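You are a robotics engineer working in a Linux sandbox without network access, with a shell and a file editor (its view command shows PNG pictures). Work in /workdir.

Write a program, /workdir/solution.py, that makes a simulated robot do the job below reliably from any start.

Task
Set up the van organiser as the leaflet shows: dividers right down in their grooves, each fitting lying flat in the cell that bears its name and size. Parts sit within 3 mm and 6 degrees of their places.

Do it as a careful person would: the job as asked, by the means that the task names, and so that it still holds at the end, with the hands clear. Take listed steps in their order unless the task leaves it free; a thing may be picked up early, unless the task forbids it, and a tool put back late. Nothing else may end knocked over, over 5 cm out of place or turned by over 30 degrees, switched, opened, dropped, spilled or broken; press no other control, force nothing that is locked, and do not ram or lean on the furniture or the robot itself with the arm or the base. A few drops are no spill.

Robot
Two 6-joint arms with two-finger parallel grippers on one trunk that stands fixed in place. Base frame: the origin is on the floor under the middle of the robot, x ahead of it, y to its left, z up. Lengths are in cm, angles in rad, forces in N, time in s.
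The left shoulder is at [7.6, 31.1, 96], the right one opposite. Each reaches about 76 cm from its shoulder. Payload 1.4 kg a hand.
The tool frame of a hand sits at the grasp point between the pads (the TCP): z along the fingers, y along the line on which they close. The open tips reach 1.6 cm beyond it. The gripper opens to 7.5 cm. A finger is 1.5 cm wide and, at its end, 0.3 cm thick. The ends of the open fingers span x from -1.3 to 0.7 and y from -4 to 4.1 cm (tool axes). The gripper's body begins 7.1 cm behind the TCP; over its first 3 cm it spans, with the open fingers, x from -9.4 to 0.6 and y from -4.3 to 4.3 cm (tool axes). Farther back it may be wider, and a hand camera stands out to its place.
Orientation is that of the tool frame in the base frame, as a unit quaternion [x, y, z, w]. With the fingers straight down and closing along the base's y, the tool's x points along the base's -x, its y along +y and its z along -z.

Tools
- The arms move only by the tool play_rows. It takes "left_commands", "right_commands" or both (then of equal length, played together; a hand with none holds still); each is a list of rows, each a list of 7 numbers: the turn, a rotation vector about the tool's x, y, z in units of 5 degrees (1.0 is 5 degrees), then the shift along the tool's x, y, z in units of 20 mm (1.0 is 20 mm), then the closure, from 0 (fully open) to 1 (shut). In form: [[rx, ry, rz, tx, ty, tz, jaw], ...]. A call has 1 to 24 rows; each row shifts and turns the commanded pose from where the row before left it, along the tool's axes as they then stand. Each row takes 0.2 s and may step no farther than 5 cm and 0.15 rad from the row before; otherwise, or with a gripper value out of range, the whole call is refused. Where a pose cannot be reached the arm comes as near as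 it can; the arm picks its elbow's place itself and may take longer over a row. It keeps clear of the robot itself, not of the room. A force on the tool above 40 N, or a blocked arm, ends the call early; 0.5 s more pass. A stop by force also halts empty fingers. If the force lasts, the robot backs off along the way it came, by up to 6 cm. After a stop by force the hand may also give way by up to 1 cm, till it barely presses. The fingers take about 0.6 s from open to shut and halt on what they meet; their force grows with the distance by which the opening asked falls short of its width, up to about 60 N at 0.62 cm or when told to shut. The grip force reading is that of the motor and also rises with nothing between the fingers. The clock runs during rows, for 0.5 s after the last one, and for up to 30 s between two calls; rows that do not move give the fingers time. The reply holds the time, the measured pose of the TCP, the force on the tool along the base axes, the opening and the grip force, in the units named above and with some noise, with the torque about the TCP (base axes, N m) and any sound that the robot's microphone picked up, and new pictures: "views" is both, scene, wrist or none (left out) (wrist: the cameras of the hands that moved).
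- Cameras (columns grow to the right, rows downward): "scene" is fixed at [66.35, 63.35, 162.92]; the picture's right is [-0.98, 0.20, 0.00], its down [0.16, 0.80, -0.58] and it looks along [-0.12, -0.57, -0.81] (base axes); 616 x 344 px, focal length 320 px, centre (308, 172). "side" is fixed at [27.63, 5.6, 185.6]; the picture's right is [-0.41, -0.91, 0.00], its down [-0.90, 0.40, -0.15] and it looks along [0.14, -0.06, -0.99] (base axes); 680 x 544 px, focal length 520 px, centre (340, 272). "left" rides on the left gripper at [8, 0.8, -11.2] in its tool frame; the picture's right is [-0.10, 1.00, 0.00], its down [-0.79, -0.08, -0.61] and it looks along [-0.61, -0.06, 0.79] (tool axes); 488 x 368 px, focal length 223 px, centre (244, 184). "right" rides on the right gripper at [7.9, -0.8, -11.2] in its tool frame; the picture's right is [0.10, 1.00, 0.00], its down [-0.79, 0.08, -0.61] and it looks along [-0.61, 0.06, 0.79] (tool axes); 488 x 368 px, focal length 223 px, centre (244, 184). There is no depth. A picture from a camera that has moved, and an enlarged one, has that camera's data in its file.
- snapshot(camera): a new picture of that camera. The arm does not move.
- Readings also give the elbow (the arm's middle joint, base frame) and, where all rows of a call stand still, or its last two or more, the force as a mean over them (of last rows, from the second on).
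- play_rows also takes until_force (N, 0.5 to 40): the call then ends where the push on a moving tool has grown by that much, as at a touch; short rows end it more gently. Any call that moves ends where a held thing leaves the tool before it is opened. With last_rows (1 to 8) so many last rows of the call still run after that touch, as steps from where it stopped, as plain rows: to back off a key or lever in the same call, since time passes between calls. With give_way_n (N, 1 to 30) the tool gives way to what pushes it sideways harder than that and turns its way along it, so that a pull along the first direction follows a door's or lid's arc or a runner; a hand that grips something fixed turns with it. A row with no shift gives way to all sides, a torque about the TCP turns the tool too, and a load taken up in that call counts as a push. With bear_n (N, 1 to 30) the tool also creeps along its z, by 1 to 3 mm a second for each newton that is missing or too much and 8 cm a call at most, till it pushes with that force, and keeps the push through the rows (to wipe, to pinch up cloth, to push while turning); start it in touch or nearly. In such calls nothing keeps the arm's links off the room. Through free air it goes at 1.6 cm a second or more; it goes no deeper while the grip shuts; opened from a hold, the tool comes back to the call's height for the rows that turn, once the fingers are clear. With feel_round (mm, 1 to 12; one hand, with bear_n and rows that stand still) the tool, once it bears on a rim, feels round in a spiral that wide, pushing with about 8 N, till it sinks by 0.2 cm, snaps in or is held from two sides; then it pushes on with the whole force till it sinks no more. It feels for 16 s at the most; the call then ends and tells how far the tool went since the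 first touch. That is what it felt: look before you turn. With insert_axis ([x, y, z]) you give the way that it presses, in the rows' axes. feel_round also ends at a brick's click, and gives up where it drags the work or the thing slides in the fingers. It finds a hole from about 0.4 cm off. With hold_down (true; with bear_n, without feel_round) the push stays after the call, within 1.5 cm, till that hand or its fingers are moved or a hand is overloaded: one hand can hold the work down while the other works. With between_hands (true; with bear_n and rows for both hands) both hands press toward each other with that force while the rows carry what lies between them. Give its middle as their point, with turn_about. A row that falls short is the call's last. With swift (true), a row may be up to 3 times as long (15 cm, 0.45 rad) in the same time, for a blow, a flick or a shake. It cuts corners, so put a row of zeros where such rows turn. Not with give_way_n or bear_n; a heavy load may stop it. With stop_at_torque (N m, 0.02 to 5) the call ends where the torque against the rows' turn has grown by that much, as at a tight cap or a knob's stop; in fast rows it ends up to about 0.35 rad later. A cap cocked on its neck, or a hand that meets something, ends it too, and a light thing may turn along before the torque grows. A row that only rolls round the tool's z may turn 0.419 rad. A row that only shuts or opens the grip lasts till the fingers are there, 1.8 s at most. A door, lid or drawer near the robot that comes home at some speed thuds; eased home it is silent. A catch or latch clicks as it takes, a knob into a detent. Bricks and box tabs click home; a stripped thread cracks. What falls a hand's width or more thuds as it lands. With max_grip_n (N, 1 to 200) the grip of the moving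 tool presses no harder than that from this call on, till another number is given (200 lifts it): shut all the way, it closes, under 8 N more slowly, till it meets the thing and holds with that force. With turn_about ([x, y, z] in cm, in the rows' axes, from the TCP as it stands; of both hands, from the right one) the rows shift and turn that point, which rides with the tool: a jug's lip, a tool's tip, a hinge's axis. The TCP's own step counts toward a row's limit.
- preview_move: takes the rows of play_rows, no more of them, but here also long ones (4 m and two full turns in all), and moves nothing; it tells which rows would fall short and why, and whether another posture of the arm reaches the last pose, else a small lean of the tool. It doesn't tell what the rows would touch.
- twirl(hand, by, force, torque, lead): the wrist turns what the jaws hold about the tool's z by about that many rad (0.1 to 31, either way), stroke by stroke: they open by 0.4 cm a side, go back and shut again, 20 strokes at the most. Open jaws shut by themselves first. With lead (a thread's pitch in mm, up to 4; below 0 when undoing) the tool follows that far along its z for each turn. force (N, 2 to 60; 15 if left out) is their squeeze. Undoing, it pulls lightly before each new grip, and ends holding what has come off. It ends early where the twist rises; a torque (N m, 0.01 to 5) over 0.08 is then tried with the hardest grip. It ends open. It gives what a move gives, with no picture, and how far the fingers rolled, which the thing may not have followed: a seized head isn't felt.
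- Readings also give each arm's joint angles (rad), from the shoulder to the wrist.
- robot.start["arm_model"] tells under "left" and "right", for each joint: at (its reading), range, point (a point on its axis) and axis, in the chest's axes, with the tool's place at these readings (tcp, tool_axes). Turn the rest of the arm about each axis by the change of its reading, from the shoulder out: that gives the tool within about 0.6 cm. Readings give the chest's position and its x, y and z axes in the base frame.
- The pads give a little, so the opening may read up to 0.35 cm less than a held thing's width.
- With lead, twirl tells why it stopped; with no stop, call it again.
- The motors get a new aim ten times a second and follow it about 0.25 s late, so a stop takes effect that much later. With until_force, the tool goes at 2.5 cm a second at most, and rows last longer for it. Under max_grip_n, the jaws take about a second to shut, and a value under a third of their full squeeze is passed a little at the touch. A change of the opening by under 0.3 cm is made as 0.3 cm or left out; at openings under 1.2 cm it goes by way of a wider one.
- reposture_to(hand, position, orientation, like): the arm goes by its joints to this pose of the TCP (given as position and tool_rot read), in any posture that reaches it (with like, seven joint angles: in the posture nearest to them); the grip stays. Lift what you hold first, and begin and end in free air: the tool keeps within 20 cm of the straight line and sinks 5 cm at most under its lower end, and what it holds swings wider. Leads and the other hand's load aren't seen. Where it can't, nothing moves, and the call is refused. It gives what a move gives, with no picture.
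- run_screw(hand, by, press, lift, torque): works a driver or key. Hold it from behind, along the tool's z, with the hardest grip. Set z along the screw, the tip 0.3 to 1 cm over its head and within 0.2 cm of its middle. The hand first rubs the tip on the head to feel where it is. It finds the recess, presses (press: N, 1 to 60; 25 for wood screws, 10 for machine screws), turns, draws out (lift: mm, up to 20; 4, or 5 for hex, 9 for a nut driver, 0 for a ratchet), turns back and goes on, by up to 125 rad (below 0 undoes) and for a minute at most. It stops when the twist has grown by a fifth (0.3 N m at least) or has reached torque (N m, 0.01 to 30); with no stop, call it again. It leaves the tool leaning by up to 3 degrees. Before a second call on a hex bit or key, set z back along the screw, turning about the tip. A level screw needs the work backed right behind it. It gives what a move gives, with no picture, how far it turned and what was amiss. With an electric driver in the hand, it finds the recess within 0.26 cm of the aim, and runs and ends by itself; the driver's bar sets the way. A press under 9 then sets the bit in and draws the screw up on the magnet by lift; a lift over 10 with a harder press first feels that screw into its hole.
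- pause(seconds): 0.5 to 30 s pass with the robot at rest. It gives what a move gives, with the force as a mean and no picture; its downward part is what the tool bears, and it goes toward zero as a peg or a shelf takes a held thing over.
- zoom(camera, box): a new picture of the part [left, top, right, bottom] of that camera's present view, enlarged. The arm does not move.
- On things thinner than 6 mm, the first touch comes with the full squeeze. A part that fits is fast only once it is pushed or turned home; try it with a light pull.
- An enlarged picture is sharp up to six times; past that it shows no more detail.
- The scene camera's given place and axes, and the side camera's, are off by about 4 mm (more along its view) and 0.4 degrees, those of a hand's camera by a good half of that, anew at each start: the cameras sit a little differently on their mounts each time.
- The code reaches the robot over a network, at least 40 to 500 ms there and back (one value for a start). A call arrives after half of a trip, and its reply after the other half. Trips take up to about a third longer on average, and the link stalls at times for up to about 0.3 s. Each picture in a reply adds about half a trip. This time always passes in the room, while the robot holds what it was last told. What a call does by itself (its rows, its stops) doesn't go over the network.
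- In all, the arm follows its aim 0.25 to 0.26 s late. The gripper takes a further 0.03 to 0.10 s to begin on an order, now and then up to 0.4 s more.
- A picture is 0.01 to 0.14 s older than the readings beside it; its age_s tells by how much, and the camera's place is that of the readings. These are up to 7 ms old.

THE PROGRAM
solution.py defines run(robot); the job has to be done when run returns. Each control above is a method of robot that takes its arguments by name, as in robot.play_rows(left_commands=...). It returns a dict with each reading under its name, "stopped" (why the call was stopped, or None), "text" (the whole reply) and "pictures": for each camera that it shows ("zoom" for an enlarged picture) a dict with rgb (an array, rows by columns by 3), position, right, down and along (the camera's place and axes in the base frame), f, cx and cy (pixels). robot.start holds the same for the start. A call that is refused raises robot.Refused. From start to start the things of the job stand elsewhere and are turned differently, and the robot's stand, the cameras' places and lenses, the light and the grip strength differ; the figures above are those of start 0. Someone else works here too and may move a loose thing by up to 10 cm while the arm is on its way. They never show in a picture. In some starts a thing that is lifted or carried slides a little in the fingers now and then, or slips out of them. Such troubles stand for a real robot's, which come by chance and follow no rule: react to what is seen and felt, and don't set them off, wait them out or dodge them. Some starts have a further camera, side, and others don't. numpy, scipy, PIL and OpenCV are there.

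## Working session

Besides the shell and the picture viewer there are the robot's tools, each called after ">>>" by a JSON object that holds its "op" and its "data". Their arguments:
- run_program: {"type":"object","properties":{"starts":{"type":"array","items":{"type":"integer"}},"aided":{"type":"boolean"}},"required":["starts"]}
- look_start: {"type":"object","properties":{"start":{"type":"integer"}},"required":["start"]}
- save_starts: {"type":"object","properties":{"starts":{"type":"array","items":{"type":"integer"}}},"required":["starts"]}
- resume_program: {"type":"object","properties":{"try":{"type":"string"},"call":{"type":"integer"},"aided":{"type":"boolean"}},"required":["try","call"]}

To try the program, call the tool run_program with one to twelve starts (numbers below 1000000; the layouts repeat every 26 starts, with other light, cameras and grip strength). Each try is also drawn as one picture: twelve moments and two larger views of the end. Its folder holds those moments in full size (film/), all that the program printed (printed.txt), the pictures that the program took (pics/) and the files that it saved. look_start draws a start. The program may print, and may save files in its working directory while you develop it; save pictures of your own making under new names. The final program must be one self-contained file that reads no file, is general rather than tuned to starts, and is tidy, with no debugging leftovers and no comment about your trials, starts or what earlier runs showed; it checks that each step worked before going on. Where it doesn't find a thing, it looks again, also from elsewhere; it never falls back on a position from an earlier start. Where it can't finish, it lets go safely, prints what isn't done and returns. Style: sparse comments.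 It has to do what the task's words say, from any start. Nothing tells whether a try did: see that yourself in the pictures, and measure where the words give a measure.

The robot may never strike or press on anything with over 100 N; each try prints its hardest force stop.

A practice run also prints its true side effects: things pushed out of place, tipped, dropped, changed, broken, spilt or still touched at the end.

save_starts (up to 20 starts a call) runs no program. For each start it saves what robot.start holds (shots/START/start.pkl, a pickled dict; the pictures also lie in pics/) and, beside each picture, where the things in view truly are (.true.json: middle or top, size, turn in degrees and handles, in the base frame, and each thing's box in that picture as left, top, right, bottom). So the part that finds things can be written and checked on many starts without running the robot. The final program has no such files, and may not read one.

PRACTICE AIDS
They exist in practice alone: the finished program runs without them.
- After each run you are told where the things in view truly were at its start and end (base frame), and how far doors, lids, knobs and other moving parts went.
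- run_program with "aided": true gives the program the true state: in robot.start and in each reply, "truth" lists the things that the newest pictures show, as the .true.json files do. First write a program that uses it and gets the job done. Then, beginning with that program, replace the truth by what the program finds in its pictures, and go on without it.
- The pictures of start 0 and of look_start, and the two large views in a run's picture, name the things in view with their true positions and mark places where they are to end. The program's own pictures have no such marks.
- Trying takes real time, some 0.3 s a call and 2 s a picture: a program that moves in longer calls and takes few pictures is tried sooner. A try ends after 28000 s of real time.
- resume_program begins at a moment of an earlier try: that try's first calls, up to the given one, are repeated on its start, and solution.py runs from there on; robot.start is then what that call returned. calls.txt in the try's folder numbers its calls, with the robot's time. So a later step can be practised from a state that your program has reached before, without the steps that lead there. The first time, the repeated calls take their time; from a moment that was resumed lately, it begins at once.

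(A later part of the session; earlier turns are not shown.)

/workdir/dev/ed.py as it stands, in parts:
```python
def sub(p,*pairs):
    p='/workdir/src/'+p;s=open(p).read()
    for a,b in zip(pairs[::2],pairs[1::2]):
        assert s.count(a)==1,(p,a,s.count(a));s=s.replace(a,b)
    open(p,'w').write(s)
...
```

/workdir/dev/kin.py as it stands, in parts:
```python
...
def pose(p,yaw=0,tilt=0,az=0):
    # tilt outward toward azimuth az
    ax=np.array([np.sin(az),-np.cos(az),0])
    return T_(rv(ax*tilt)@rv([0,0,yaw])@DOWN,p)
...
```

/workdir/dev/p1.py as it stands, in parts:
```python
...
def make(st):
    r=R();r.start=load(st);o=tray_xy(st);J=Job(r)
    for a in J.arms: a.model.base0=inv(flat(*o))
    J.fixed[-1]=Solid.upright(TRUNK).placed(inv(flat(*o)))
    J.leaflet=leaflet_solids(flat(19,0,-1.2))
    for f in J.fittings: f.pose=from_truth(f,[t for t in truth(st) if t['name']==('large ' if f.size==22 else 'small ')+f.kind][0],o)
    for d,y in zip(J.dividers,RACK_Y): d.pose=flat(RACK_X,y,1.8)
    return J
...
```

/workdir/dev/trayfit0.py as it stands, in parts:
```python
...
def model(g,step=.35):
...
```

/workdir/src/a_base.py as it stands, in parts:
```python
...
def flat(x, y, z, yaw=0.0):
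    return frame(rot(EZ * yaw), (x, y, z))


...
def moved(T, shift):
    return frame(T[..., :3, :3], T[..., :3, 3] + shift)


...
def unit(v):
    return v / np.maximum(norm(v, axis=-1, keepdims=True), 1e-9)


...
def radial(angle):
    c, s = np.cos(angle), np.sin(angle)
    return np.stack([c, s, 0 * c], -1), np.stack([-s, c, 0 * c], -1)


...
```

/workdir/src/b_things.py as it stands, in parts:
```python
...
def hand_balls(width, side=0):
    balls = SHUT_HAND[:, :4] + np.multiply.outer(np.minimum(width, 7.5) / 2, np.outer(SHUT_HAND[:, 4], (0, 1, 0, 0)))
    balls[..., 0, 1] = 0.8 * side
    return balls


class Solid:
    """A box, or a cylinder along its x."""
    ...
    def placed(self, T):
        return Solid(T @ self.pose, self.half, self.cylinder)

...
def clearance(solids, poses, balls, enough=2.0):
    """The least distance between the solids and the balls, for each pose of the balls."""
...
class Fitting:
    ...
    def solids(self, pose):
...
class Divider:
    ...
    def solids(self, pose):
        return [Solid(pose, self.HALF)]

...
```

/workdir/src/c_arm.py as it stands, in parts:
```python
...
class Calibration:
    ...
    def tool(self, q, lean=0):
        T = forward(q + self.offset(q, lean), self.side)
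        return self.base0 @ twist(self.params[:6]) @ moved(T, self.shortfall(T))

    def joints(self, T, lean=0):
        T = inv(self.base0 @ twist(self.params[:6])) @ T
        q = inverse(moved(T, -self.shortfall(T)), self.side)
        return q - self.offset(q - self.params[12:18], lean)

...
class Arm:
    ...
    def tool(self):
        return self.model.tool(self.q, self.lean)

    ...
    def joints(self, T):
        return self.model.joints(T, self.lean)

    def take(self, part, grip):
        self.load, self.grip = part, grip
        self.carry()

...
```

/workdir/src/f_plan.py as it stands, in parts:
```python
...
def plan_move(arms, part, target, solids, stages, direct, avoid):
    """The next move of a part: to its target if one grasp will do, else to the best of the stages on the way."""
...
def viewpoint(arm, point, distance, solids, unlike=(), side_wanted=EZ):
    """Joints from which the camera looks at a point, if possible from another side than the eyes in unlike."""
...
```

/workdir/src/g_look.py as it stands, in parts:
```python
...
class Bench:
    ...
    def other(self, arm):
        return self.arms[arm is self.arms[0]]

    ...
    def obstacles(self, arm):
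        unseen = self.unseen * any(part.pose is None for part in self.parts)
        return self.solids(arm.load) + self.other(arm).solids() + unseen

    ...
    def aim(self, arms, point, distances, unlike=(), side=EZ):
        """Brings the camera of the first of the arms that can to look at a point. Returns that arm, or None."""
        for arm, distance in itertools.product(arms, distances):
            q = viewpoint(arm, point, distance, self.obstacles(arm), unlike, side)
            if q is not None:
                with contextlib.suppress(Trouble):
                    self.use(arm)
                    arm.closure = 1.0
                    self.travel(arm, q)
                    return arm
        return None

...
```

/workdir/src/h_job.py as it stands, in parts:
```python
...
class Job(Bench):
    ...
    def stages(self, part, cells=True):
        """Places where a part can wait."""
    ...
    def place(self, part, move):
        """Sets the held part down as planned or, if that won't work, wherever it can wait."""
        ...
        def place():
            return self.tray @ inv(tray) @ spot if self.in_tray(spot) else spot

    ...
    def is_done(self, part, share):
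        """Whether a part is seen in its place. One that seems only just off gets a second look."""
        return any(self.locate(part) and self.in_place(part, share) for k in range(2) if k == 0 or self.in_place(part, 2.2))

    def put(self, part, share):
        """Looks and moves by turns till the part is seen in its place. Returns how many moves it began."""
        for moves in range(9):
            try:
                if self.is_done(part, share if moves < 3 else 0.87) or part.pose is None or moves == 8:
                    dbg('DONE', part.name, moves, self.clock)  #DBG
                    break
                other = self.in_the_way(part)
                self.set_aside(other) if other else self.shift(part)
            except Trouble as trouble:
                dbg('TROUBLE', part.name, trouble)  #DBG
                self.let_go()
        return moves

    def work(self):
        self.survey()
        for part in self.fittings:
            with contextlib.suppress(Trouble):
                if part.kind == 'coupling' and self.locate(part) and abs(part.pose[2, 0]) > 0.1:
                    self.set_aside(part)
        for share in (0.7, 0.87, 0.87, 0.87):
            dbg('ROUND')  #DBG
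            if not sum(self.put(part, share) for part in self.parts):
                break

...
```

```bash
cd /workdir/dev && cat > m2.py <<'E'
from p1 import *
for st in map(int,sys.argv[1:]):
    J=make(st)
    for d in J.dividers+[J.fittings[3],J.fittings[7]]:
        m=plan_move(J.arms,d,d.target,J.solids(d),J.stages(d),True,lambda a,g:0)
        arm=m.arm;o=J.other(arm);q0=arm.q,o.q
        arm.q=arm.joints(moved(m.place@m.grasp.pose,5.3*EZ));arm.width=m.grasp.width;arm.take(d,inv(m.grasp.pose))
        out,ac=radial(-arm.side*arm.q[0]);arm.reply=dict(arm.reply);arm.reply[arm.name+'_elbow']=np.array([6,30*arm.side,96])+2*out+UPPER*(out*np.sin(arm.q[1])+EZ*np.cos(arm.q[1]))
        side=unit(EZ-1.1*arm.side*EY);pt=d.pose[:3,3]-1.8*EZ;res=[]
        for mg in (0,2.5):
            extra=[Solid(moved(s.pose,-down*EZ),s.half+mg) for s in arm.solids()[1:] for down in (0,LIFT) if mg]
            for dist in (29,33,38,25):
                q=viewpoint(o,pt,dist,J.obstacles(o)+extra,(),side)
                if q is not None: break
            if q is None: res.append('none');continue
            T=o.model.tool(q);eye=(T@o.model.mount)[:3,3]
            cl=[clearance([s.placed(flat(0,0,-z)) for s in arm.solids()],T[None],hand_balls(0.,o.side),20)[0] for z in (0,5)]
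            res.append(f'{dist} way {unit(eye-pt)} cl {np.round(cl,1)} q {q.round(1)}')
        print(st,d.name[:8],arm.name[0],m.place[:2,3].round(),*res,sep=' | ')
        arm.load=None;arm.q=q0[0];d.pose=d.target
E
python3 m2.py 14 18 0 23
```

```text
14 | divider | l | [  5. -12.] | 29 way [ 0.   -0.87  0.5 ] cl [4.1 5. ] q [ 0.1  0.7  1.2  1.   0.8 -1.6] | 29 way [ 0.   -0.69  0.72] cl [8.9 8.2] q [-0.1  0.9  1.3  0.9  0.6  1.9]
14 | divider | l | [ 5. -3.] | 29 way [-0.   -0.87  0.5 ] cl [3.8 4.1] q [ 0.3  0.8  1.2  0.8  0.8 -1.3] | 29 way [ 0.   -0.69  0.72] cl [9.2 8.4] q [0.1 1.1 1.1 0.9 0.6 1.8]
14 | divider | l | [5. 6.] | 29 way [-0.   -0.87  0.5 ] cl [4.1 4.8] q [ 0.5  0.7  1.4  0.4  0.9 -1.4] | 29 way [-0.35 -0.6   0.72] cl [6.9 6.8] q [0.3 0.9 1.2 0.5 0.8 1.4]
14 | divider | l | [-5. -6.] | 29 way [ 0.   -0.69  0.72] cl [9.  8.2] q [0.  0.9 1.4 1.  0.6 1.2] | 29 way [ 0.   -0.69  0.72] cl [9.  8.2] q [0.  0.9 1.4 1.  0.6 1.2]
14 | divider | l | [-5.  3.] | 29 way [-0.   -0.87  0.5 ] cl [3.1 3.6] q [ 0.4  0.6  1.4  0.7  0.9 -0.9] | 29 way [ 0.   -0.69  0.72] cl [8.2 7.7] q [0.2 1.1 1.  1.  0.6 1.1]
14 | divider | l | [-5. 12.] | 29 way [-0.   -0.79  0.62] cl [4.9 4.8] q [ 0.8  0.4  1.8  0.1  1.2 -1.5] | 29 way [-0.   -0.69  0.72] cl [8.2 7.7] q [0.4 1.1 0.9 0.8 0.6 1.4]
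14 | coupling | r | [  5. -15.] | 29 way [-0.    0.87  0.5 ] cl [3.7 4. ] q [ 0.4  0.8  1.1  0.8  0.9 -1.3] | 29 way [-0.    0.69  0.72] cl [8.9 8.5] q [0.1 1.1 1.1 0.7 0.6 1.9]
14 | coupling | l | [-5. 15.] | 29 way [-0.   -0.79  0.62] cl [3.2 5.5] q [ 0.8  0.6  1.4  0.4  1.2 -1.2] | 33 way [-0.   -0.79  0.62] cl [7.1 9.3] q [ 0.7  0.7  1.1  0.8  1.1 -0.9]
18 | divider | r | [  5. -12.] | 29 way [-0.    0.87  0.5 ] cl [3.9 4.3] q [ 0.6  0.8  1.1  0.6  1.  -1. ] | 29 way [-0.    0.87  0.5 ] cl [7.2 7.2] q [ 0.6  0.6  2.  -0.3  1.  -1.8]
18 | divider | l | [ 5. -3.] | 29 way [ 0.   -0.69  0.72] cl [9.8 8.6] q [-0.3  1.1  1.   1.4  0.6  1.2] | 29 way [ 0.   -0.69  0.72] cl [9.8 8.6] q [-0.3  1.1  1.   1.4  0.6  1.2]
18 | divider | l | [5. 6.] | 29 way [ 0.   -0.87  0.5 ] cl [3.8 5. ] q [ 0.2  0.8  1.1  1.1  0.8 -1.2] | 29 way [ 0.   -0.69  0.72] cl [9.2 8.4] q [-0.1  1.   1.3  1.   0.6  1.5]
18 | divider | l | [-5. -6.] | 29 way [ 0.   -0.69  0.72] cl [9.5 8.3] q [-0.4  1.   1.3  1.4  0.7  0.6] | 29 way [ 0.   -0.69  0.72] cl [9.5 8.3] q [-0.4  1.   1.3  1.4  0.7  0.6]
18 | divider | l | [-5.  3.] | 29 way [ 0.   -0.69  0.72] cl [8.4 7.7] q [-0.1  0.9  1.3  1.3  0.7  0.6] | 29 way [ 0.   -0.69  0.72] cl [8.4 7.7] q [-0.1  0.9  1.3  1.3  0.7  0.6]
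18 | divider | l | [-5. 12.] | 29 way [ 0.   -0.69  0.72] cl [7.2 6.8] q [0.2 1.  1.1 1.2 0.7 0.6] | 29 way [ 0.   -0.69  0.72] cl [8.2 7.7] q [0.1 0.9 1.4 1.  0.6 1. ]
18 | coupling | r | [  5. -15.] | 29 way [-0.    0.87  0.5 ] cl [5.3 5.2] q [ 0.7  0.7  1.4  0.3  1.1 -1.2] | 29 way [-0.    0.87  0.5 ] cl [7.5 7.5] q [ 0.7  0.6  1.9 -0.3  1.1 -1.8]
18 | coupling | l | [-5. 15.] | 29 way [ 0.   -0.69  0.72] cl [6.8 6.7] q [0.2 1.  1.1 1.1 0.7 0.7] | 29 way [ 0.   -0.69  0.72] cl [7.7 7.5] q [0.2 0.9 1.4 0.8 0.6 1.1]
0 | divider | l | [  5. -12.] | 29 way [-0.   -0.87  0.5 ] cl [4.9 5.2] q [ 0.1  0.8  1.2  0.9  0.7 -1.9] | 29 way [-0.35 -0.6   0.72] cl [7.6 7.3] q [-0.1  1.   1.1  0.7  0.7  1.3]
0 | divider | l | [ 5. -3.] | 29 way [-0.   -0.87  0.5 ] cl [4.9 4.9] q [ 0.3  0.8  1.2  0.7  0.8 -1.6] | 29 way [-0.35 -0.6   0.72] cl [7.5 7.3] q [0.1 0.9 1.3 0.5 0.7 1.6]
0 | divider | l | [5. 6.] | 29 way [-0.   -0.87  0.5 ] cl [4.  4.9] q [ 0.4  0.9  1.   0.6  0.9 -1.5] | 29 way [-0.35 -0.6   0.72] cl [7.4 7.3] q [0.3 1.  1.2 0.3 0.8 1.8]
0 | divider | l | [-5. -6.] | 29 way [ 0.   -0.87  0.5 ] cl [3.7 4.2] q [ 0.2  0.8  1.1  1.   0.8 -1.2] | 29 way [ 0.   -0.69  0.72] cl [9.1 8.4] q [-0.   0.9  1.4  0.8  0.6  1.7]
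0 | divider | l | [-5.  3.] | 29 way [-0.   -0.87  0.5 ] cl [3.4 3.9] q [ 0.4  0.6  1.4  0.6  0.9 -1.2] | 29 way [-0.   -0.69  0.72] cl [8.9 8.2] q [0.2 1.1 1.1 0.9 0.6 1.5]
0 | divider | l | [-5. 12.] | 29 way [-0.   -0.87  0.5 ] cl [2.9 3.9] q [ 0.6  0.8  1.2  0.6  1.  -1. ] | 29 way [-0.   -0.87  0.5 ] cl [7.5 7.2] q [ 0.6  0.5  2.  -0.3  1.  -1.8]
0 | coupling | r | [  5. -15.] | 29 way [-0.    0.87  0.5 ] cl [4.8 5.2] q [ 0.3  0.8  1.2  0.6  0.8 -1.5] | 29 way [-0.35  0.6   0.72] cl [7.7 7.6] q [0.2 1.  1.3 0.4 0.8 1.7]
0 | coupling | l | [-2. 32.] | 29 way [-0.   -0.87  0.5 ] cl [11.5 10.7] q [ 0.9  1.1  1.   0.1  1.2 -1.7] | 29 way [-0.   -0.87  0.5 ] cl [11.5 10.7] q [ 0.9  1.1  1.   0.1  1.2 -1.7]
23 | divider | r | [  5. -12.] | 29 way [-0.    0.79  0.62] cl [6. 6.] q [ 0.6  0.9  1.1  0.3  1.1 -1.9] | 29 way [-0.    0.87  0.5 ] cl [7.3 7.3] q [ 0.6  0.9  1.3 -0.   1.  -1.8]
23 | divider | r | [ 5. -3.] | 29 way [-0.    0.87  0.5 ] cl [5.8 6.2] q [ 0.5  0.8  1.4  0.2  0.9 -1.7] | 29 way [-0.    0.87  0.5 ] cl [7.4 7.3] q [ 0.4  0.8  1.6 -0.1  0.9 -2. ]
23 | divider | r | [5. 6.] | 29 way [-0.    0.87  0.5 ] cl [4.9 5.3] q [ 0.3  0.8  1.2  0.6  0.8 -1.6] | 29 way [-0.35  0.6   0.72] cl [7.6 7.4] q [0.2 0.9 1.3 0.4 0.8 1.6]
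23 | divider | l | [-5.  9.] | 29 way [ 0.   -0.87  0.5 ] cl [4.1 5. ] q [ 0.1  0.7  1.1  1.1  0.8 -1.3] | 29 way [ 0.   -0.69  0.72] cl [9.3 8.5] q [-0.1  1.   1.3  1.   0.6  1.5]
23 | divider | l | [-5.  3.] | 29 way [ 0.   -0.69  0.72] cl [9.5 8.5] q [-0.2  1.1  1.1  1.3  0.6  1.2] | 29 way [ 0.   -0.69  0.72] cl [9.5 8.5] q [-0.2  1.1  1.1  1.3  0.6  1.2]
23 | divider | l | [-5. 12.] | 29 way [ 0.   -0.87  0.5 ] cl [3.6 4.1] q [ 0.2  0.7  1.1  1.1  0.8 -1.2] | 29 way [ 0.   -0.69  0.72] cl [9.2 8.5] q [-0.1  0.9  1.4  0.9  0.6  1.6]
23 | coupling | r | [  5. -15.] | 29 way [-0.    0.79  0.62] cl [6. 6.] q [ 0.7  1.   1.   0.3  1.1 -1.9] | 29 way [-0.    0.87  0.5 ] cl [7.3 7.3] q [ 0.6  1.   1.2  0.   1.  -1.8]
23 | coupling | l | [-5. 15.] | 29 way [-0.   -0.87  0.5 ] cl [4.3 5.3] q [ 0.2  0.8  1.2  1.   0.8 -1.1] | 29 way [ 0.   -0.69  0.72] cl [9.5 8.7] q [0.  0.9 1.4 0.8 0.6 1.7]
```

```bash
cd /workdir/dev && python3 - <<'E'
from ed import *
sub('g_look.py','''            q = viewpoint(arm, point, distance, self.obstacles(arm), unlike, side)
''','''            berth = [Solid(s.pose, s.half + 2.5) for s in self.other(arm).solids()[1:] if self.other(arm).load]
            q = viewpoint(arm, point, distance, self.obstacles(arm) + berth, unlike, side)
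''')
sub('h_job.py','self.is_done(part, share if moves < 3 else 0.87)','self.is_done(part, max(share, min(0.9, 0.42 + 0.07 * moves)))',
'for share in (0.7, 0.87, 0.87, 0.87):','for share in (0.66, 0.8, 0.85, 0.9):')
E
cd .. && python3 dev/build.py && python3 -m pyflakes solution.py 2>&1 | head; grep -n "dbg\|note(\|dump(\|truly" solution.py | head
```

```text
2102 lines
python3.13: No module named pyflakes
477:    """Where the tool truly is for given joint readings, learnt from pictures of the tray."""
```

>>> {"op": "run_program", "data": {"starts": [104,105,111,112,114,117,120,125,126,127,128,129]}}

```text
start 104: the program ran to its end; ended at 2230 s after 1152 calls; force stops 0; side effects: none; picture: runs/028_start104/film.png
truly, at the start (base frame, cm): large cross middle [44.8, -18.5, 74.5], turned -83.0 degrees; yellow divider middle [47.8, 47.0, 75.0], turned -90.0 degrees; large tee middle [37.6, -6.0, 73.9], turned 107.0 degrees; yellow divider middle [47.8, 43.6, 75.0], turned -90.0 degrees; large elbow middle [61.7, 40.8, 74.5], turned 61.0 degrees; yellow divider middle [47.8, 40.2, 75.0], turned -90.0 degrees; large coupling middle [43.1, -33.8, 74.5], turned 42.0 degrees; small coupling middle [71.7, 39.0, 73.9], turned 28.0 degrees; yellow divider middle [47.8, 36.8, 75.0], turned -90.0 degrees; small elbow middle [64.7, -16.6, 74.2], turned -55.0 degrees; yellow divider middle [47.8, 33.4, 75.0], turned -90.0 degrees; small tee middle [69.7, -27.6, 74.2], turned 65.0 degrees; yellow divider middle [47.8, 30.0, 75.0], turned -90.0 degrees; small cross middle [55.3, -18.5, 74.2], turned -85.0 degrees; van organiser middle [56.3, 7.0, 75.2], turned -90.0 degrees; organiser kit board middle [55.3, 7.0, 73.2], turned -90.0 degrees
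truly, at the end (base frame, cm): large cross middle [61.1, 18.9, 74.9], turned -89.0 degrees; yellow divider middle [50.9, 18.8, 75.4], turned -90.0 degrees; large tee middle [61.0, 8.4, 74.9], turned -90.0 degrees; yellow divider middle [51.1, 9.9, 75.4], turned -90.0 degrees; large elbow middle [61.2, -0.6, 74.9], turned -89.0 degrees; yellow divider middle [51.1, 0.9, 75.4], turned -90.0 degrees; large coupling middle [61.4, -8.0, 74.9], turned 1.0 degrees; small coupling middle [51.0, 21.8, 74.6], turned 0.0 degrees; yellow divider middle [61.2, 12.9, 75.4], turned -90.0 degrees; small elbow middle [51.1, 14.4, 74.6], turned -90.0 degrees; yellow divider middle [61.2, 3.9, 75.4], turned -90.0 degrees; small tee middle [51.0, 5.2, 74.6], turned -91.0 degrees; yellow divider middle [61.2, -5.1, 75.4], turned -90.0 degrees; small cross middle [51.3, -5.2, 74.6], turned 0.0 degrees
All dividers and fittings are in place.

start 105: the program ran to its end; ended at 2059 s after 1079 calls; force stops 0; side effects: none; picture: runs/028_start105/film.png
truly, at the start (base frame, cm): large cross middle [39.9, -28.0, 74.5], turned 166.0 degrees; yellow divider middle [47.8, 37.0, 75.0], turned -90.0 degrees; large tee middle [52.2, -47.7, 73.8], turned -141.0 degrees; yellow divider middle [47.8, 33.6, 75.0], turned -90.0 degrees; large elbow middle [72.8, 27.5, 73.9], turned -173.0 degrees; yellow divider middle [47.8, 30.2, 75.0], turned -90.0 degrees; large coupling middle [38.1, -19.9, 74.1], turned -174.0 degrees; small coupling middle [62.0, 20.6, 74.2], turned 126.0 degrees; yellow divider middle [47.8, 26.8, 75.0], turned -90.0 degrees; small elbow middle [69.6, -29.7, 74.2], turned 169.0 degrees; yellow divider middle [47.8, 23.4, 75.0], turned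 -90.0 degrees; small tee middle [64.1, -38.0, 74.2], turned -170.0 degrees; yellow divider middle [47.8, 20.0, 75.0], turned -90.0 degrees; small cross middle [54.2, -30.5, 74.2], turned -171.0 degrees; blue thermometer middle [64.8, 47.4, 74.3], turned -90.0 degrees
truly, at the end (base frame, cm): large cross middle [60.9, 9.2, 74.9], turned -180.0 degrees; yellow divider middle [51.0, 9.2, 75.4], turned -91.0 degrees; large tee middle [60.9, -1.4, 74.9], turned -91.0 degrees; yellow divider middle [50.9, 0.3, 75.4], turned -91.0 degrees; large elbow middle [61.0, -10.3, 74.9], turned -90.0 degrees; yellow divider middle [50.8, -8.7, 75.4], turned -91.0 degrees; large coupling middle [60.9, -17.9, 74.9], turned 179.0 degrees; small coupling middle [51.1, 12.1, 74.6], turned 180.0 degrees; yellow divider middle [61.1, 3.2, 75.4], turned -91.0 degrees; small elbow middle [51.0, 4.7, 74.6], turned -91.0 degrees; yellow divider middle [60.9, -5.8, 75.4], turned -90.0 degrees; small tee middle [50.9, -4.3, 74.6], turned -91.0 degrees; yellow divider middle [60.9, -14.8, 75.4], turned -90.0 degrees; small cross middle [50.7, -14.6, 74.6], turned -91.0 degrees
All dividers and fittings are in place.

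start 111: the program ran to its end; ended at 4161 s after 2151 calls; force stops 0; side effects: van large elbow on the floor; picture: runs/028_start111/film.png
truly, at the start (base frame, cm): large cross middle [38.9, -29.6, 74.2], turned 36.0 degrees; yellow divider middle [47.8, 42.0, 75.0], turned -90.0 degrees; large tee middle [40.2, -17.2, 74.5], turned 135.0 degrees; yellow divider middle [47.8, 38.6, 75.0], turned -90.0 degrees; large elbow middle [62.1, 33.8, 74.5], turned 122.0 degrees; yellow divider middle [47.8, 35.2, 75.0], turned -90.0 degrees; large coupling middle [40.8, -40.2, 74.5], turned -25.0 degrees; small coupling middle [74.8, 34.4, 73.0], turned 157.0 degrees; yellow divider middle [47.8, 31.8, 75.0], turned -90.0 degrees; small elbow middle [69.2, -23.5, 74.2], turned -103.0 degrees; yellow divider middle [47.8, 28.4, 75.0], turned -90.0 degrees; small tee middle [62.3, -32.8, 74.2], turned -11.0 degrees; yellow divider middle [47.8, 25.0, 75.0], turned -90.0 degrees; small cross middle [55.3, -23.5, 74.2], turned -85.0 degrees; van organiser middle [56.3, 2.0, 75.2], turned -90.0 degrees; organiser kit board middle [55.3, 2.0, 73.2], turned -90.0 degrees
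truly, at the end (base frame, cm): large cross middle [62.1, 13.4, 74.9], turned 178.0 degrees; yellow divider middle [52.0, 13.7, 75.4], turned -92.0 degrees; large tee middle [61.7, 2.8, 74.9], turned -92.0 degrees; yellow divider middle [51.7, 4.7, 75.4], turned -92.0 degrees; large elbow middle [-69.4, -112.6, 1.3], turned -180.0 degrees; yellow divider middle [51.5, -4.3, 75.4], turned -91.0 degrees; large coupling middle [61.4, -13.5, 74.9], turned -2.0 degrees; small coupling middle [52.3, 16.8, 74.6], turned 178.0 degrees; yellow divider middle [61.9, 7.4, 75.4], turned -92.0 degrees; small elbow middle [52.0, 9.1, 74.6], turned -92.0 degrees; yellow divider middle [61.7, -1.6, 75.4], turned -91.0 degrees; small tee middle [51.8, 0.3, 74.6], turned -91.0 degrees; yellow divider middle [61.5, -10.5, 75.4], turned -91.0 degrees; small cross middle [51.4, -10.2, 74.6], turned -2.0 degrees
Not in place: cross 22, elbow 22

start 112: the program ran to its end; ended at 1626 s after 882 calls; force stops 0; side effects: none; picture: runs/028_start112/film.png
truly, at the start (base frame, cm): large cross middle [34.5, -30.0, 74.5], turned 180.0 degrees; yellow divider middle [42.8, 27.0, 75.0], turned -90.0 degrees; large tee middle [47.2, -51.8, 74.5], turned -128.0 degrees; yellow divider middle [42.8, 23.6, 75.0], turned -90.0 degrees; large elbow middle [59.7, 10.5, 74.5], turned 37.0 degrees; yellow divider middle [42.8, 20.2, 75.0], turned -90.0 degrees; large coupling middle [39.3, -55.9, 74.2], turned 98.0 degrees; small coupling middle [72.3, 17.6, 73.0], turned -127.0 degrees; yellow divider middle [42.8, 16.8, 75.0], turned -90.0 degrees; small elbow middle [69.6, -44.8, 73.0], turned 1.0 degrees; yellow divider middle [42.8, 13.4, 75.0], turned -90.0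 degrees; small tee middle [60.8, -49.5, 74.2], turned -82.0 degrees; yellow divider middle [42.8, 10.0, 75.0], turned -90.0 degrees; small cross middle [35.8, -44.0, 74.2], turned 144.0 degrees; blue thermometer middle [59.8, 37.4, 74.3], turned -90.0 degrees; red thermometer middle [59.8, 44.6, 74.3], turned -90.0 degrees
truly, at the end (base frame, cm): large cross middle [56.2, -0.9, 74.9], turned -90.0 degrees; yellow divider middle [46.2, -1.0, 75.4], turned -90.0 degrees; large tee middle [56.3, -11.5, 74.9], turned -90.0 degrees; yellow divider middle [46.1, -10.0, 75.4], turned -90.0 degrees; large elbow middle [56.3, -20.4, 74.9], turned -91.0 degrees; yellow divider middle [46.2, -18.9, 75.4], turned -90.0 degrees; large coupling middle [56.2, -27.9, 74.9], turned -180.0 degrees; small coupling middle [46.1, 2.1, 74.6], turned -179.0 degrees; yellow divider middle [56.2, -6.9, 75.4], turned -90.0 degrees; small elbow middle [46.1, -5.5, 74.6], turned -89.0 degrees; yellow divider middle [56.2, -16.0, 75.4], turned -90.0 degrees; small tee middle [46.2, -14.4, 74.6], turned -90.0 degrees; yellow divider middle [56.3, -25.0, 75.4], turned -90.0 degrees; small cross middle [46.1, -24.9, 74.6], turned 90.0 degrees
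All dividers and fittings are in place.

start 114: the program ran to its end; ended at 1576 s after 846 calls; force stops 0; side effects: none; picture: runs/028_start114/film.png
truly, at the start (base frame, cm): large cross middle [29.8, -33.7, 74.5], turned 19.0 degrees; yellow divider middle [37.8, 37.0, 75.0], turned -90.0 degrees; large tee middle [47.3, -37.9, 74.5], turned 176.0 degrees; yellow divider middle [37.8, 33.6, 75.0], turned -90.0 degrees; large elbow middle [60.6, 28.6, 74.5], turned -62.0 degrees; yellow divider middle [37.8, 30.2, 75.0], turned -90.0 degrees; large coupling middle [33.9, -44.0, 74.5], turned -19.0 degrees; small coupling middle [53.8, 33.5, 74.2], turned -90.0 degrees; yellow divider middle [37.8, 26.8, 75.0], turned -90.0 degrees; small elbow middle [56.2, -25.4, 74.2], turned 82.0 degrees; yellow divider middle [37.8, 23.4, 75.0], turned -90.0 degrees; small tee middle [57.0, -35.6, 74.2], turned -126.0 degrees; yellow divider middle [37.8, 20.0, 75.0], turned -90.0 degrees; small cross middle [45.3, -28.5, 74.2], turned -85.0 degrees; blue thermometer middle [54.8, 47.4, 74.3], turned -90.0 degrees; red thermometer middle [54.8, 54.6, 74.3], turned -90.0 degrees
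truly, at the end (base frame, cm): large cross middle [51.1, 8.9, 74.9], turned 179.0 degrees; yellow divider middle [41.1, 9.0, 75.4], turned -90.0 degrees; large tee middle [51.2, -1.6, 74.9], turned -91.0 degrees; yellow divider middle [41.1, 0.0, 75.4], turned -90.0 degrees; large elbow middle [51.1, -10.5, 74.9], turned -89.0 degrees; yellow divider middle [41.1, -9.1, 75.4], turned -90.0 degrees; large coupling middle [51.1, -18.1, 74.9], turned 0.0 degrees; small coupling middle [41.3, 11.9, 74.6], turned 180.0 degrees; yellow divider middle [51.2, 3.0, 75.4], turned -90.0 degrees; small elbow middle [41.2, 4.4, 74.6], turned -90.0 degrees; yellow divider middle [51.2, -6.0, 75.4], turned -90.0 degrees; small tee middle [41.1, -4.4, 74.6], turned -90.0 degrees; yellow divider middle [51.2, -15.0, 75.4], turned -90.0 degrees; small cross middle [41.0, -15.1, 74.6], turned -90.0 degrees; blue thermometer middle [54.8, 47.4, 74.3], turned -90.0 degrees; red thermometer middle [54.8, 54.6, 74.3], turned -90.0 degrees
All dividers and fittings are in place.

start 117: the program ran to its end; ended at 1941 s after 1037 calls; force stops 0; side effects: none; picture: runs/028_start117/film.png
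truly, at the start (base frame, cm): large cross middle [44.8, -23.5, 74.5], turned -83.0 degrees; yellow divider middle [47.8, 42.0, 75.0], turned -90.0 degrees; large tee middle [56.7, -37.5, 74.5], turned -39.0 degrees; yellow divider middle [47.8, 38.6, 75.0], turned -90.0 degrees; large elbow middle [66.6, 28.4, 74.5], turned 66.0 degrees; yellow divider middle [47.8, 35.2, 75.0], turned -90.0 degrees; large coupling middle [43.8, -31.1, 74.5], turned 6.0 degrees; small coupling middle [62.0, 34.3, 74.2], turned -180.0 degrees; yellow divider middle [47.8, 31.8, 75.0], turned -90.0 degrees; small elbow middle [74.4, -34.5, 73.0], turned -120.0 degrees; yellow divider middle [47.8, 28.4, 75.0], turned -90.0 degrees; small tee middle [65.8, -34.5, 74.2], turned -82.0 degrees; yellow divider middle [47.8, 25.0, 75.0], turned -90.0 degrees; small cross middle [55.3, -23.5, 74.2], turned -85.0 degrees
truly, at the end (base frame, cm): large cross middle [61.1, 13.7, 74.9], turned -180.0 degrees; yellow divider middle [51.0, 13.6, 75.4], turned -89.0 degrees; large tee middle [61.3, 3.4, 74.9], turned -88.0 degrees; yellow divider middle [51.2, 4.7, 75.4], turned -89.0 degrees; large elbow middle [61.4, -5.8, 74.9], turned -89.0 degrees; yellow divider middle [51.3, -4.4, 75.4], turned -89.0 degrees; large coupling middle [61.3, -13.3, 74.9], turned 1.0 degrees; small coupling middle [51.1, 16.7, 74.6], turned -179.0 degrees; yellow divider middle [61.3, 7.7, 75.4], turned -89.0 degrees; small elbow middle [51.2, 9.1, 74.6], turned -92.0 degrees; yellow divider middle [61.3, -1.2, 75.4], turned -89.0 degrees; small tee middle [51.2, 0.2, 74.6], turned -90.0 degrees; yellow divider middle [61.4, -10.2, 75.4], turned -89.0 degrees; small cross middle [51.3, -10.1, 74.6],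 turned 0.0 degrees
All dividers and fittings are in place.

start 120: the program ran to its end; ended at 1823 s after 1010 calls; force stops 0; side effects: none; picture: runs/028_start120/film.png
truly, at the start (base frame, cm): large cross middle [36.6, -38.6, 74.5], turned -100.0 degrees; yellow divider middle [42.8, 27.0, 75.0], turned -90.0 degrees; large tee middle [53.9, -50.5, 74.5], turned -168.0 degrees; yellow divider middle [42.8, 23.6, 75.0], turned -90.0 degrees; large elbow middle [66.8, 12.4, 74.0], turned -145.0 degrees; yellow divider middle [42.8, 20.2, 75.0], turned -90.0 degrees; large coupling middle [38.4, -64.8, 73.3], turned -17.0 degrees; small coupling middle [70.5, 22.2, 73.0], turned -107.0 degrees; yellow divider middle [42.8, 16.8, 75.0], turned -90.0 degrees; small elbow middle [63.1, -36.0, 74.2], turned -38.0 degrees; yellow divider middle [42.8, 13.4, 75.0], turned -90.0 degrees; small tee middle [70.5, -49.3, 73.0], turned -121.0 degrees; yellow divider middle [42.8, 10.0, 75.0], turned -90.0 degrees; small cross middle [53.0, -38.8, 74.2], turned -79.0 degrees; blue thermometer middle [59.8, 37.4, 74.3], turned -90.0 degrees; red thermometer middle [59.8, 44.6, 74.3], turned -90.0 degrees
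truly, at the end (base frame, cm): large cross middle [56.2, -1.0, 74.9], turned 0.0 degrees; yellow divider middle [46.2, -1.0, 75.4], turned -90.0 degrees; large tee middle [56.2, -11.6, 74.9], turned -90.0 degrees; yellow divider middle [46.2, -10.0, 75.4], turned -90.0 degrees; large elbow middle [56.4, -20.7, 74.9], turned -89.0 degrees; yellow divider middle [46.2, -19.0, 75.4], turned -90.0 degrees; large coupling middle [56.3, -28.1, 74.9], turned -1.0 degrees; small coupling middle [46.2, 2.0, 74.6], turned -180.0 degrees; yellow divider middle [56.3, -7.0, 75.4], turned -90.0 degrees; small elbow middle [46.1, -5.5, 74.6], turned -90.0 degrees; yellow divider middle [56.3, -16.0, 75.4], turned -90.0 degrees; small tee middle [46.2, -14.5, 74.6], turned -90.0 degrees; yellow divider middle [56.3, -25.0, 75.4], turned -90.0 degrees; small cross middle [46.1, -25.0, 74.6], turned 0.0 degrees; blue valve cap middle [58.3, 51.5, 73.5], turned -90.0 degrees
All dividers and fittings are in place.

start 125: the program ran to its end; ended at 1885 s after 1023 calls; force stops 0; side effects: none; picture: runs/028_start125/film.png
truly, at the start (base frame, cm): large cross middle [39.5, -14.2, 74.5], turned 3.0 degrees; yellow divider middle [47.8, 42.0, 75.0], turned -90.0 degrees; large tee middle [52.8, -37.5, 74.5], turned 112.0 degrees; yellow divider middle [47.8, 38.6, 75.0], turned -90.0 degrees; large elbow middle [68.2, 27.6, 74.5], turned 111.0 degrees; yellow divider middle [47.8, 35.2, 75.0], turned -90.0 degrees; large coupling middle [43.5, -25.4, 74.5], turned 175.0 degrees; small coupling middle [60.5, 40.3, 74.2], turned -85.0 degrees; yellow divider middle [47.8, 31.8, 75.0], turned -90.0 degrees; small elbow middle [74.7, -28.2, 73.0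], turned -34.0 degrees; yellow divider middle [47.8, 28.4, 75.0], turned -90.0 degrees; small tee middle [65.8, -34.5, 74.2], turned -82.0 degrees; yellow divider middle [47.8, 25.0, 75.0], turned -90.0 degrees; small cross middle [55.3, -23.5, 74.2], turned -85.0 degrees; van organiser middle [56.3, 2.0, 75.2], turned -90.0 degrees; organiser kit board middle [55.3, 2.0, 73.2], turned -90.0 degrees
truly, at the end (base frame, cm): large cross middle [62.9, 11.4, 74.9], turned 88.0 degrees; yellow divider middle [53.0, 11.9, 75.4], turned -92.0 degrees; large tee middle [62.6, 1.1, 74.9], turned -94.0 degrees; yellow divider middle [52.6, 2.9, 75.4], turned -92.0 degrees; large elbow middle [62.2, -8.0, 74.9], turned -92.0 degrees; yellow divider middle [52.3, -6.1, 75.4], turned -92.0 degrees; large coupling middle [62.2, -15.4, 74.9], turned 178.0 degrees; small coupling middle [53.1, 14.8, 74.6], turned 178.0 degrees; yellow divider middle [62.8, 5.5, 75.4], turned -92.0 degrees; small elbow middle [52.9, 7.4, 74.6], turned -92.0 degrees; yellow divider middle [62.5, -3.5, 75.4], turned -92.0 degrees; small tee middle [52.5, -1.6, 74.6], turned -93.0 degrees; yellow divider middle [62.1, -12.5, 75.4], turned -92.0 degrees; small cross middle [52.2, -12.1, 74.6], turned -2.0 degrees
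All dividers and fittings are in place.

start 126: the program ran to its end; ended at 1738 s after 987 calls; force stops 0; side effects: none; picture: runs/028_start126/film.png
truly, at the start (base frame, cm): large cross middle [52.8, -37.1, 74.1], turned 172.0 degrees; yellow divider middle [47.8, 47.0, 75.0], turned -90.0 degrees; large tee middle [71.6, -37.9, 73.3], turned -170.0 degrees; yellow divider middle [47.8, 43.6, 75.0], turned -90.0 degrees; large elbow middle [69.9, 41.7, 74.5], turned -140.0 degrees; yellow divider middle [47.8, 40.2, 75.0], turned -90.0 degrees; large coupling middle [40.6, -15.0, 74.5], turned -11.0 degrees; small coupling middle [63.2, 30.7, 74.2], turned -107.0 degrees; yellow divider middle [47.8, 36.8, 75.0], turned -90.0 degrees; small elbow middle [63.6, -18.5, 74.2], turned -174.0 degrees; yellow divider middle [47.8, 33.4, 75.0], turned -90.0 degrees; small tee middle [75.6, -25.3, 73.0], turned -149.0 degrees; yellow divider middle [47.8, 30.0, 75.0], turned -90.0 degrees; small cross middle [50.7, -20.3, 74.2], turned 72.0 degrees; van organiser middle [56.3, 7.0, 75.2], turned -90.0 degrees; organiser kit board middle [55.3, 7.0, 73.2], turned -90.0 degrees
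truly, at the end (base frame, cm): large cross middle [61.4, 18.9, 74.9], turned -90.0 degrees; yellow divider middle [51.2, 18.9, 75.4], turned -90.0 degrees; large tee middle [61.4, 8.5, 74.9], turned -90.0 degrees; yellow divider middle [51.2, 9.9, 75.4], turned -90.0 degrees; large elbow middle [61.3, -0.6, 74.9], turned -91.0 degrees; yellow divider middle [51.2, 1.0, 75.4], turned -90.0 degrees; large coupling middle [61.4, -8.0, 74.9], turned 0.0 degrees; small coupling middle [51.2, 21.9, 74.6], turned -180.0 degrees; yellow divider middle [61.3, 12.9, 75.4], turned -90.0 degrees; small elbow middle [51.2, 14.4, 74.6], turned -90.0 degrees; yellow divider middle [61.4, 3.9, 75.4], turned -90.0 degrees; small tee middle [51.3, 5.5, 74.6], turned -90.0 degrees; yellow divider middle [61.3, -5.1, 75.4], turned -90.0 degrees; small cross middle [51.3, -5.0, 74.6], turned 90.0 degrees
All dividers and fittings are in place.

start 127: the program ran to its end; ended at 2051 s after 988 calls; force stops 0; side effects: none; picture: runs/028_start127/film.png
truly, at the start (base frame, cm): large cross middle [40.3, -40.3, 74.5], turned -76.0 degrees; yellow divider middle [47.8, 27.0, 75.0], turned -90.0 degrees; large tee middle [53.4, -54.2, 74.5], turned -68.0 degrees; yellow divider middle [47.8, 23.6, 75.0], turned -90.0 degrees; large elbow middle [70.8, 21.0, 74.5], turned 111.0 degrees; yellow divider middle [47.8, 20.2, 75.0], turned -90.0 degrees; large coupling middle [45.1, -55.0, 74.5], turned 145.0 degrees; small coupling middle [62.4, 15.3, 74.2], turned -152.0 degrees; yellow divider middle [47.8, 16.8, 75.0], turned -90.0 degrees; small elbow middle [74.3, -43.7, 73.0], turned 155.0 degrees; yellow divider middle [47.8, 13.4, 75.0], turned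 -90.0 degrees; small tee middle [64.2, -41.1, 74.2], turned 90.0 degrees; yellow divider middle [47.8, 10.0, 75.0], turned -90.0 degrees; small cross middle [55.3, -38.5, 74.2], turned -85.0 degrees; van organiser middle [56.3, -13.0, 75.2], turned -90.0 degrees; blue thermometer middle [64.8, 37.4, 74.3], turned -90.0 degrees
truly, at the end (base frame, cm): large cross middle [61.1, -0.8, 74.9], turned 0.0 degrees; yellow divider middle [51.0, -1.0, 75.4], turned -90.0 degrees; large tee middle [61.1, -11.4, 74.9], turned -89.0 degrees; yellow divider middle [51.0, -10.0, 75.4], turned -90.0 degrees; large elbow middle [61.1, -20.3, 74.9], turned -90.0 degrees; yellow divider middle [51.0, -19.0, 75.4], turned -90.0 degrees; large coupling middle [61.3, -28.0, 74.9], turned -180.0 degrees; small coupling middle [50.9, 2.0, 74.6], turned -179.0 degrees; yellow divider middle [61.1, -7.0, 75.4], turned -90.0 degrees; small elbow middle [51.0, -5.4, 74.6], turned -89.0 degrees; yellow divider middle [61.1, -15.9, 75.4], turned -90.0 degrees; small tee middle [51.0, -14.5, 74.6], turned -89.0 degrees; yellow divider middle [61.2, -24.9, 75.4], turned -90.0 degrees; small cross middle [51.1, -25.1, 74.6], turned -90.0 degrees
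All dividers and fittings are in place.

start 128: the program ran to its end; ended at 1845 s after 1103 calls; force stops 0; side effects: none; picture: runs/028_start128/film.png
truly, at the start (base frame, cm): large cross middle [38.4, -14.0, 74.1], turned -7.0 degrees; yellow divider middle [47.8, 32.0, 75.0], turned -90.0 degrees; large tee middle [54.1, -51.8, 73.8], turned -113.0 degrees; yellow divider middle [47.8, 28.6, 75.0], turned -90.0 degrees; large elbow middle [66.9, 16.8, 74.5], turned -60.0 degrees; yellow divider middle [47.8, 25.2, 75.0], turned -90.0 degrees; large coupling middle [39.6, -42.2, 74.5], turned 94.0 degrees; small coupling middle [75.1, 20.2, 73.0], turned -20.0 degrees; yellow divider middle [47.8, 21.8, 75.0], turned -90.0 degrees; small elbow middle [75.0, -40.5, 73.0], turned 179.0 degrees; yellow divider middle [47.8, 18.4, 75.0], turned -90.0 degrees; small tee middle [66.2, -37.6, 74.2], turned -1.0 degrees; yellow divider middle [47.8, 15.0, 75.0], turned -90.0 degrees; small cross middle [54.7, -36.5, 74.2], turned -19.0 degrees; van organiser middle [56.3, -8.0, 75.2], turned -90.0 degrees; organiser kit board middle [55.3, -8.0, 73.2], turned -90.0 degrees
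truly, at the end (base frame, cm): large cross middle [61.1, 4.1, 74.9], turned 0.0 degrees; yellow divider middle [50.9, 3.9, 75.4], turned -90.0 degrees; large tee middle [61.2, -6.6, 74.9], turned -89.0 degrees; yellow divider middle [51.1, -5.1, 75.4], turned -90.0 degrees; large elbow middle [61.3, -15.5, 74.9], turned -91.0 degrees; yellow divider middle [51.1, -14.1, 75.4], turned -90.0 degrees; large coupling middle [61.1, -23.0, 74.9], turned -179.0 degrees; small coupling middle [51.0, 7.0, 74.6], turned 0.0 degrees; yellow divider middle [61.1, -2.0, 75.4], turned -90.0 degrees; small elbow middle [51.1, -0.5, 74.6], turned -89.0 degrees; yellow divider middle [61.2, -11.0, 75.4], turned -90.0 degrees; small tee middle [51.1, -9.5, 74.6], turned -90.0 degrees; yellow divider middle [61.3, -20.0, 75.4], turned -90.0 degrees; small cross middle [51.2, -20.1, 74.6], turned 0.0 degrees
All dividers and fittings are in place.

start 129: the program ran to its end; ended at 1925 s after 1002 calls; force stops 0; side effects: none; picture: runs/028_start129/film.png
truly, at the start (base frame, cm): large cross middle [42.0, -40.0, 74.5], turned -99.0 degrees; yellow divider middle [47.8, 32.0, 75.0], turned -90.0 degrees; large tee middle [66.1, -48.1, 74.5], turned 159.0 degrees; yellow divider middle [47.8, 28.6, 75.0], turned -90.0 degrees; large elbow middle [71.3, 20.6, 74.0], turned -169.0 degrees; yellow divider middle [47.8, 25.2, 75.0], turned -90.0 degrees; large coupling middle [42.1, -55.9, 73.3], turned 173.0 degrees; small coupling middle [63.8, 28.5, 74.2], turned -90.0 degrees; yellow divider middle [47.8, 21.8, 75.0], turned -90.0 degrees; small elbow middle [75.8, -34.7, 73.0], turned -11.0 degrees; yellow divider middle [47.8, 18.4, 75.0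], turned -90.0 degrees; small tee middle [65.3, -31.5, 74.2], turned -3.0 degrees; yellow divider middle [47.8, 15.0, 75.0], turned -90.0 degrees; small cross middle [55.3, -33.5, 74.2], turned -85.0 degrees; van organiser middle [56.3, -8.0, 75.2], turned -90.0 degrees; organiser kit board middle [55.3, -8.0, 73.2], turned -90.0 degrees
truly, at the end (base frame, cm): large cross middle [61.2, 3.9, 74.9], turned -1.0 degrees; yellow divider middle [51.2, 4.1, 75.4], turned -90.0 degrees; large tee middle [61.2, -6.4, 74.9], turned -89.0 degrees; yellow divider middle [51.1, -5.0, 75.4], turned -90.0 degrees; large elbow middle [61.2, -15.5, 74.9], turned -90.0 degrees; yellow divider middle [51.1, -14.0, 75.4], turned -90.0 degrees; large coupling middle [61.4, -23.0, 74.9], turned -177.0 degrees; small coupling middle [51.1, 7.1, 74.6], turned 180.0 degrees; yellow divider middle [61.2, -2.0, 75.4], turned -90.0 degrees; small elbow middle [51.2, -0.5, 74.6], turned -91.0 degrees; yellow divider middle [61.3, -10.9, 75.4], turned -90.0 degrees; small tee middle [51.2, -9.4, 74.6], turned -90.0 degrees; yellow divider middle [61.2, -20.0, 75.4], turned -90.0 degrees; small cross middle [51.1, -19.9, 74.6], turned -90.0 degrees
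All dividers and fittings are in place.
```

View /workdir/runs/028_start111/film.png

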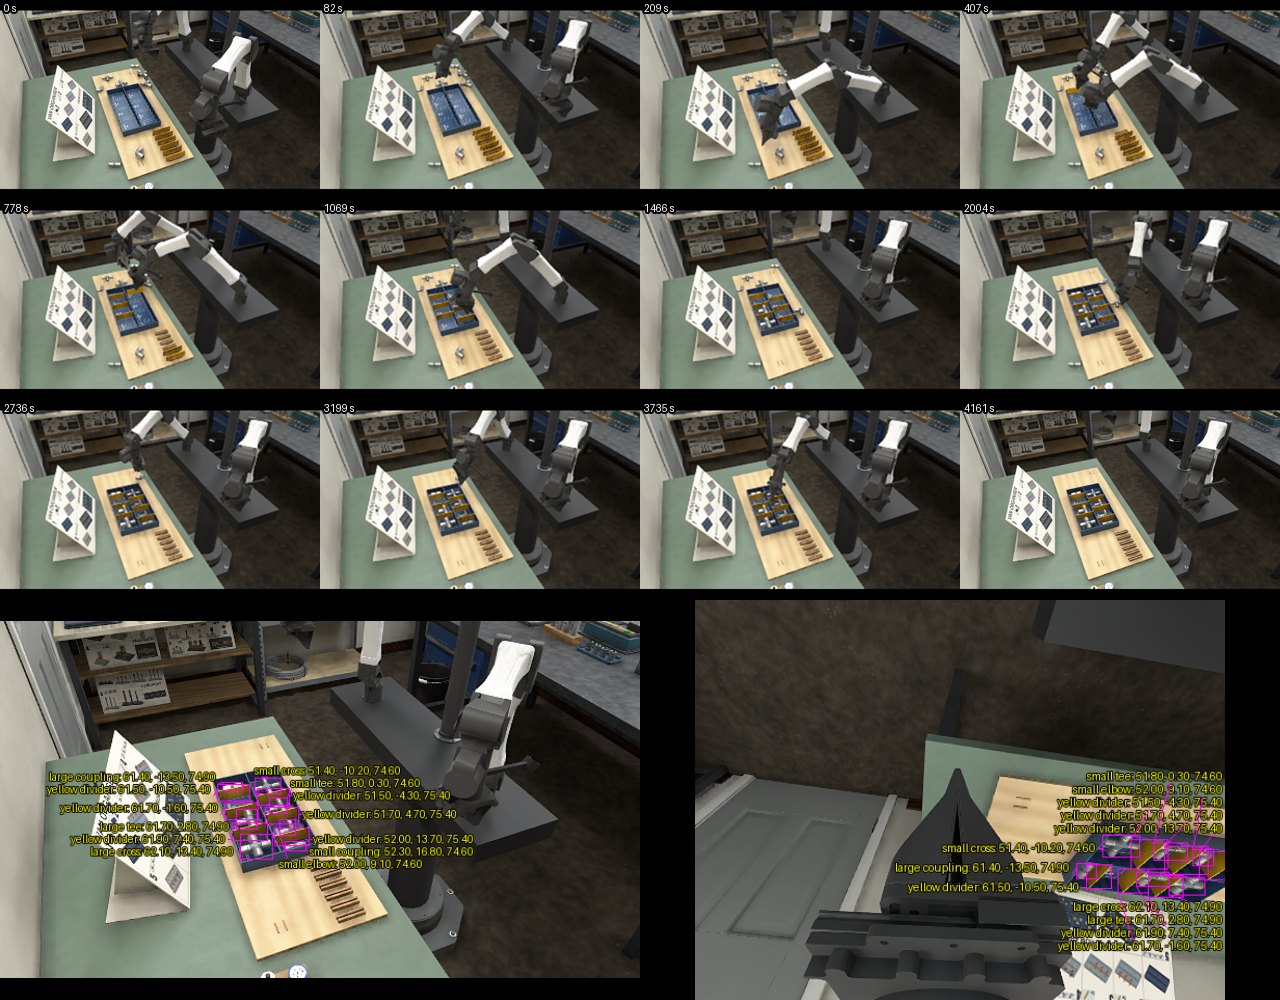

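```bash
cd /workdir/runs; ls 028_start111 028_start111/film; ls 028_start111/pics | wc -l; ls 028_start111/pics | head -8; cat 028_start111/printed.txt; grep -v "play_rows\|zoom" 028_start111/calls.txt | head -20; echo; grep -v "play_rows\|zoom" 028_start125/calls.txt | head; cat 028_start111/pics/$(ls 028_start111/pics | grep json | sed -n 100p)
```

```text
028_start111:
calls.txt
film
film.png
pics
printed.txt
solution.py

028_start111/film:
00_0s.png
01_82s.png
02_209s.png
03_407s.png
04_778s.png
05_1069s.png
06_1466s.png
07_2004s.png
08_2736s.png
09_3199s.png
10_3735s.png
11_4161s.png
1622
000_left.json
000_left.png
000_right.json
000_right.png
000_scene.json
000_scene.png
000_side.json
000_side.png
Not in place: cross 22, elbow 22
744 1455.9 s reposture_to
2066 3887.2 s reposture_to

{"position": [50.97, 2.88, 95.77], "right": [0.5243, -0.8475, 0.0831], "down": [-0.7711, -0.4311, 0.4686], "along": [-0.3613, -0.3098, -0.8795], "f": 222.7, "cx": 244.0, "cy": 184.0, "age_s": 0.023}
```

```bash
cd /workdir && cat dev/mont.py; sed -n 690,750p runs/028_start111/calls.txt | tr '\n' ';'; ls runs/028_start111/pics | grep png | awk -F_ '$1>=680 && $1<=775' | tr '\n' ' '
```

```text
import sys
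from PIL import Image
def mont(files,out,cols=3,scale=1.0):
    ims=[Image.open(f).convert('RGB') if isinstance(f,str) else (f if isinstance(f,Image.Image) else Image.fromarray(f)) for f in files]
    ims=[i.resize((int(i.width*scale),int(i.height*scale)),Image.LANCZOS) for i in ims]
    w=max(i.width for i in ims);h=max(i.height for i in ims)
    W=Image.new('RGB',(w*cols,h*((len(ims)+cols-1)//cols)))
    for k,i in enumerate(ims): W.paste(i,(w*(k%cols),h*(k//cols)))
    W.save(out)
if __name__=='__main__': mont(sys.argv[4:],sys.argv[1],int(sys.argv[2]),float(sys.argv[3]))
690 1366.7 s play_rows;691 1367.7 s play_rows;692 1368.2 s zoom;693 1370.8 s play_rows;694 1372.0 s play_rows;695 1373.0 s play_rows;696 1374.0 s play_rows;697 1374.5 s zoom;698 1377.0 s play_rows;699 1378.0 s play_rows;700 1379.4 s play_rows;701 1381.8 s play_rows;702 1383.6 s play_rows;703 1389.3 s play_rows;704 1392.3 s play_rows;705 1394.3 s play_rows;706 1395.3 s play_rows;707 1395.8 s zoom;708 1398.7 s play_rows;709 1399.6 s play_rows;710 1400.2 s zoom;711 1401.7 s play_rows;712 1402.8 s play_rows;713 1403.8 s play_rows;714 1404.8 s play_rows;715 1405.8 s play_rows;716 1406.8 s play_rows;717 1407.8 s play_rows;718 1409.6 s play_rows;719 1411.0 s play_rows;720 1413.1 s play_rows;721 1414.7 s play_rows;722 1418.0 s play_rows;723 1419.0 s play_rows;724 1419.9 s zoom;725 1426.3 s play_rows;726 1432.0 s play_rows;727 1434.6 s play_rows;728 1435.6 s play_rows;729 1436.2 s zoom;730 1438.5 s play_rows;731 1439.5 s play_rows;732 1440.7 s play_rows;733 1441.7 s play_rows;734 1442.7 s play_rows;735 1443.2 s zoom;736 1445.4 s play_rows;737 1446.4 s play_rows;738 1447.5 s play_rows;739 1448.5 s play_rows;740 1449.5 s play_rows;741 1450.5 s play_rows;742 1451.9 s play_rows;743 1454.9 s play_rows;744 1455.9 s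 reposture_to;745 1457.4 s play_rows;746 1463.0 s play_rows;747 1465.7 s play_rows;748 1471.3 s play_rows;749 1472.7 s play_rows;750 1473.7 s play_rows;680_zoom.png 682_right.png 683_zoom.png 686_right.png 687_zoom.png 695_right.png 696_zoom.png 698_right.png 699_zoom.png 706_right.png 707_zoom.png 712_left.png 713_zoom.png 716_left.png 717_zoom.png 725_left.png 726_zoom.png 728_left.png 729_zoom.png 739_left.png 740_zoom.png 742_left.png 743_zoom.png 745_left.png 746_zoom.png 749_left.png 750_zoom.png 754_left.png 755_zoom.png 765_left.png 766_zoom.png 768_left.png 769_zoom.png 
```

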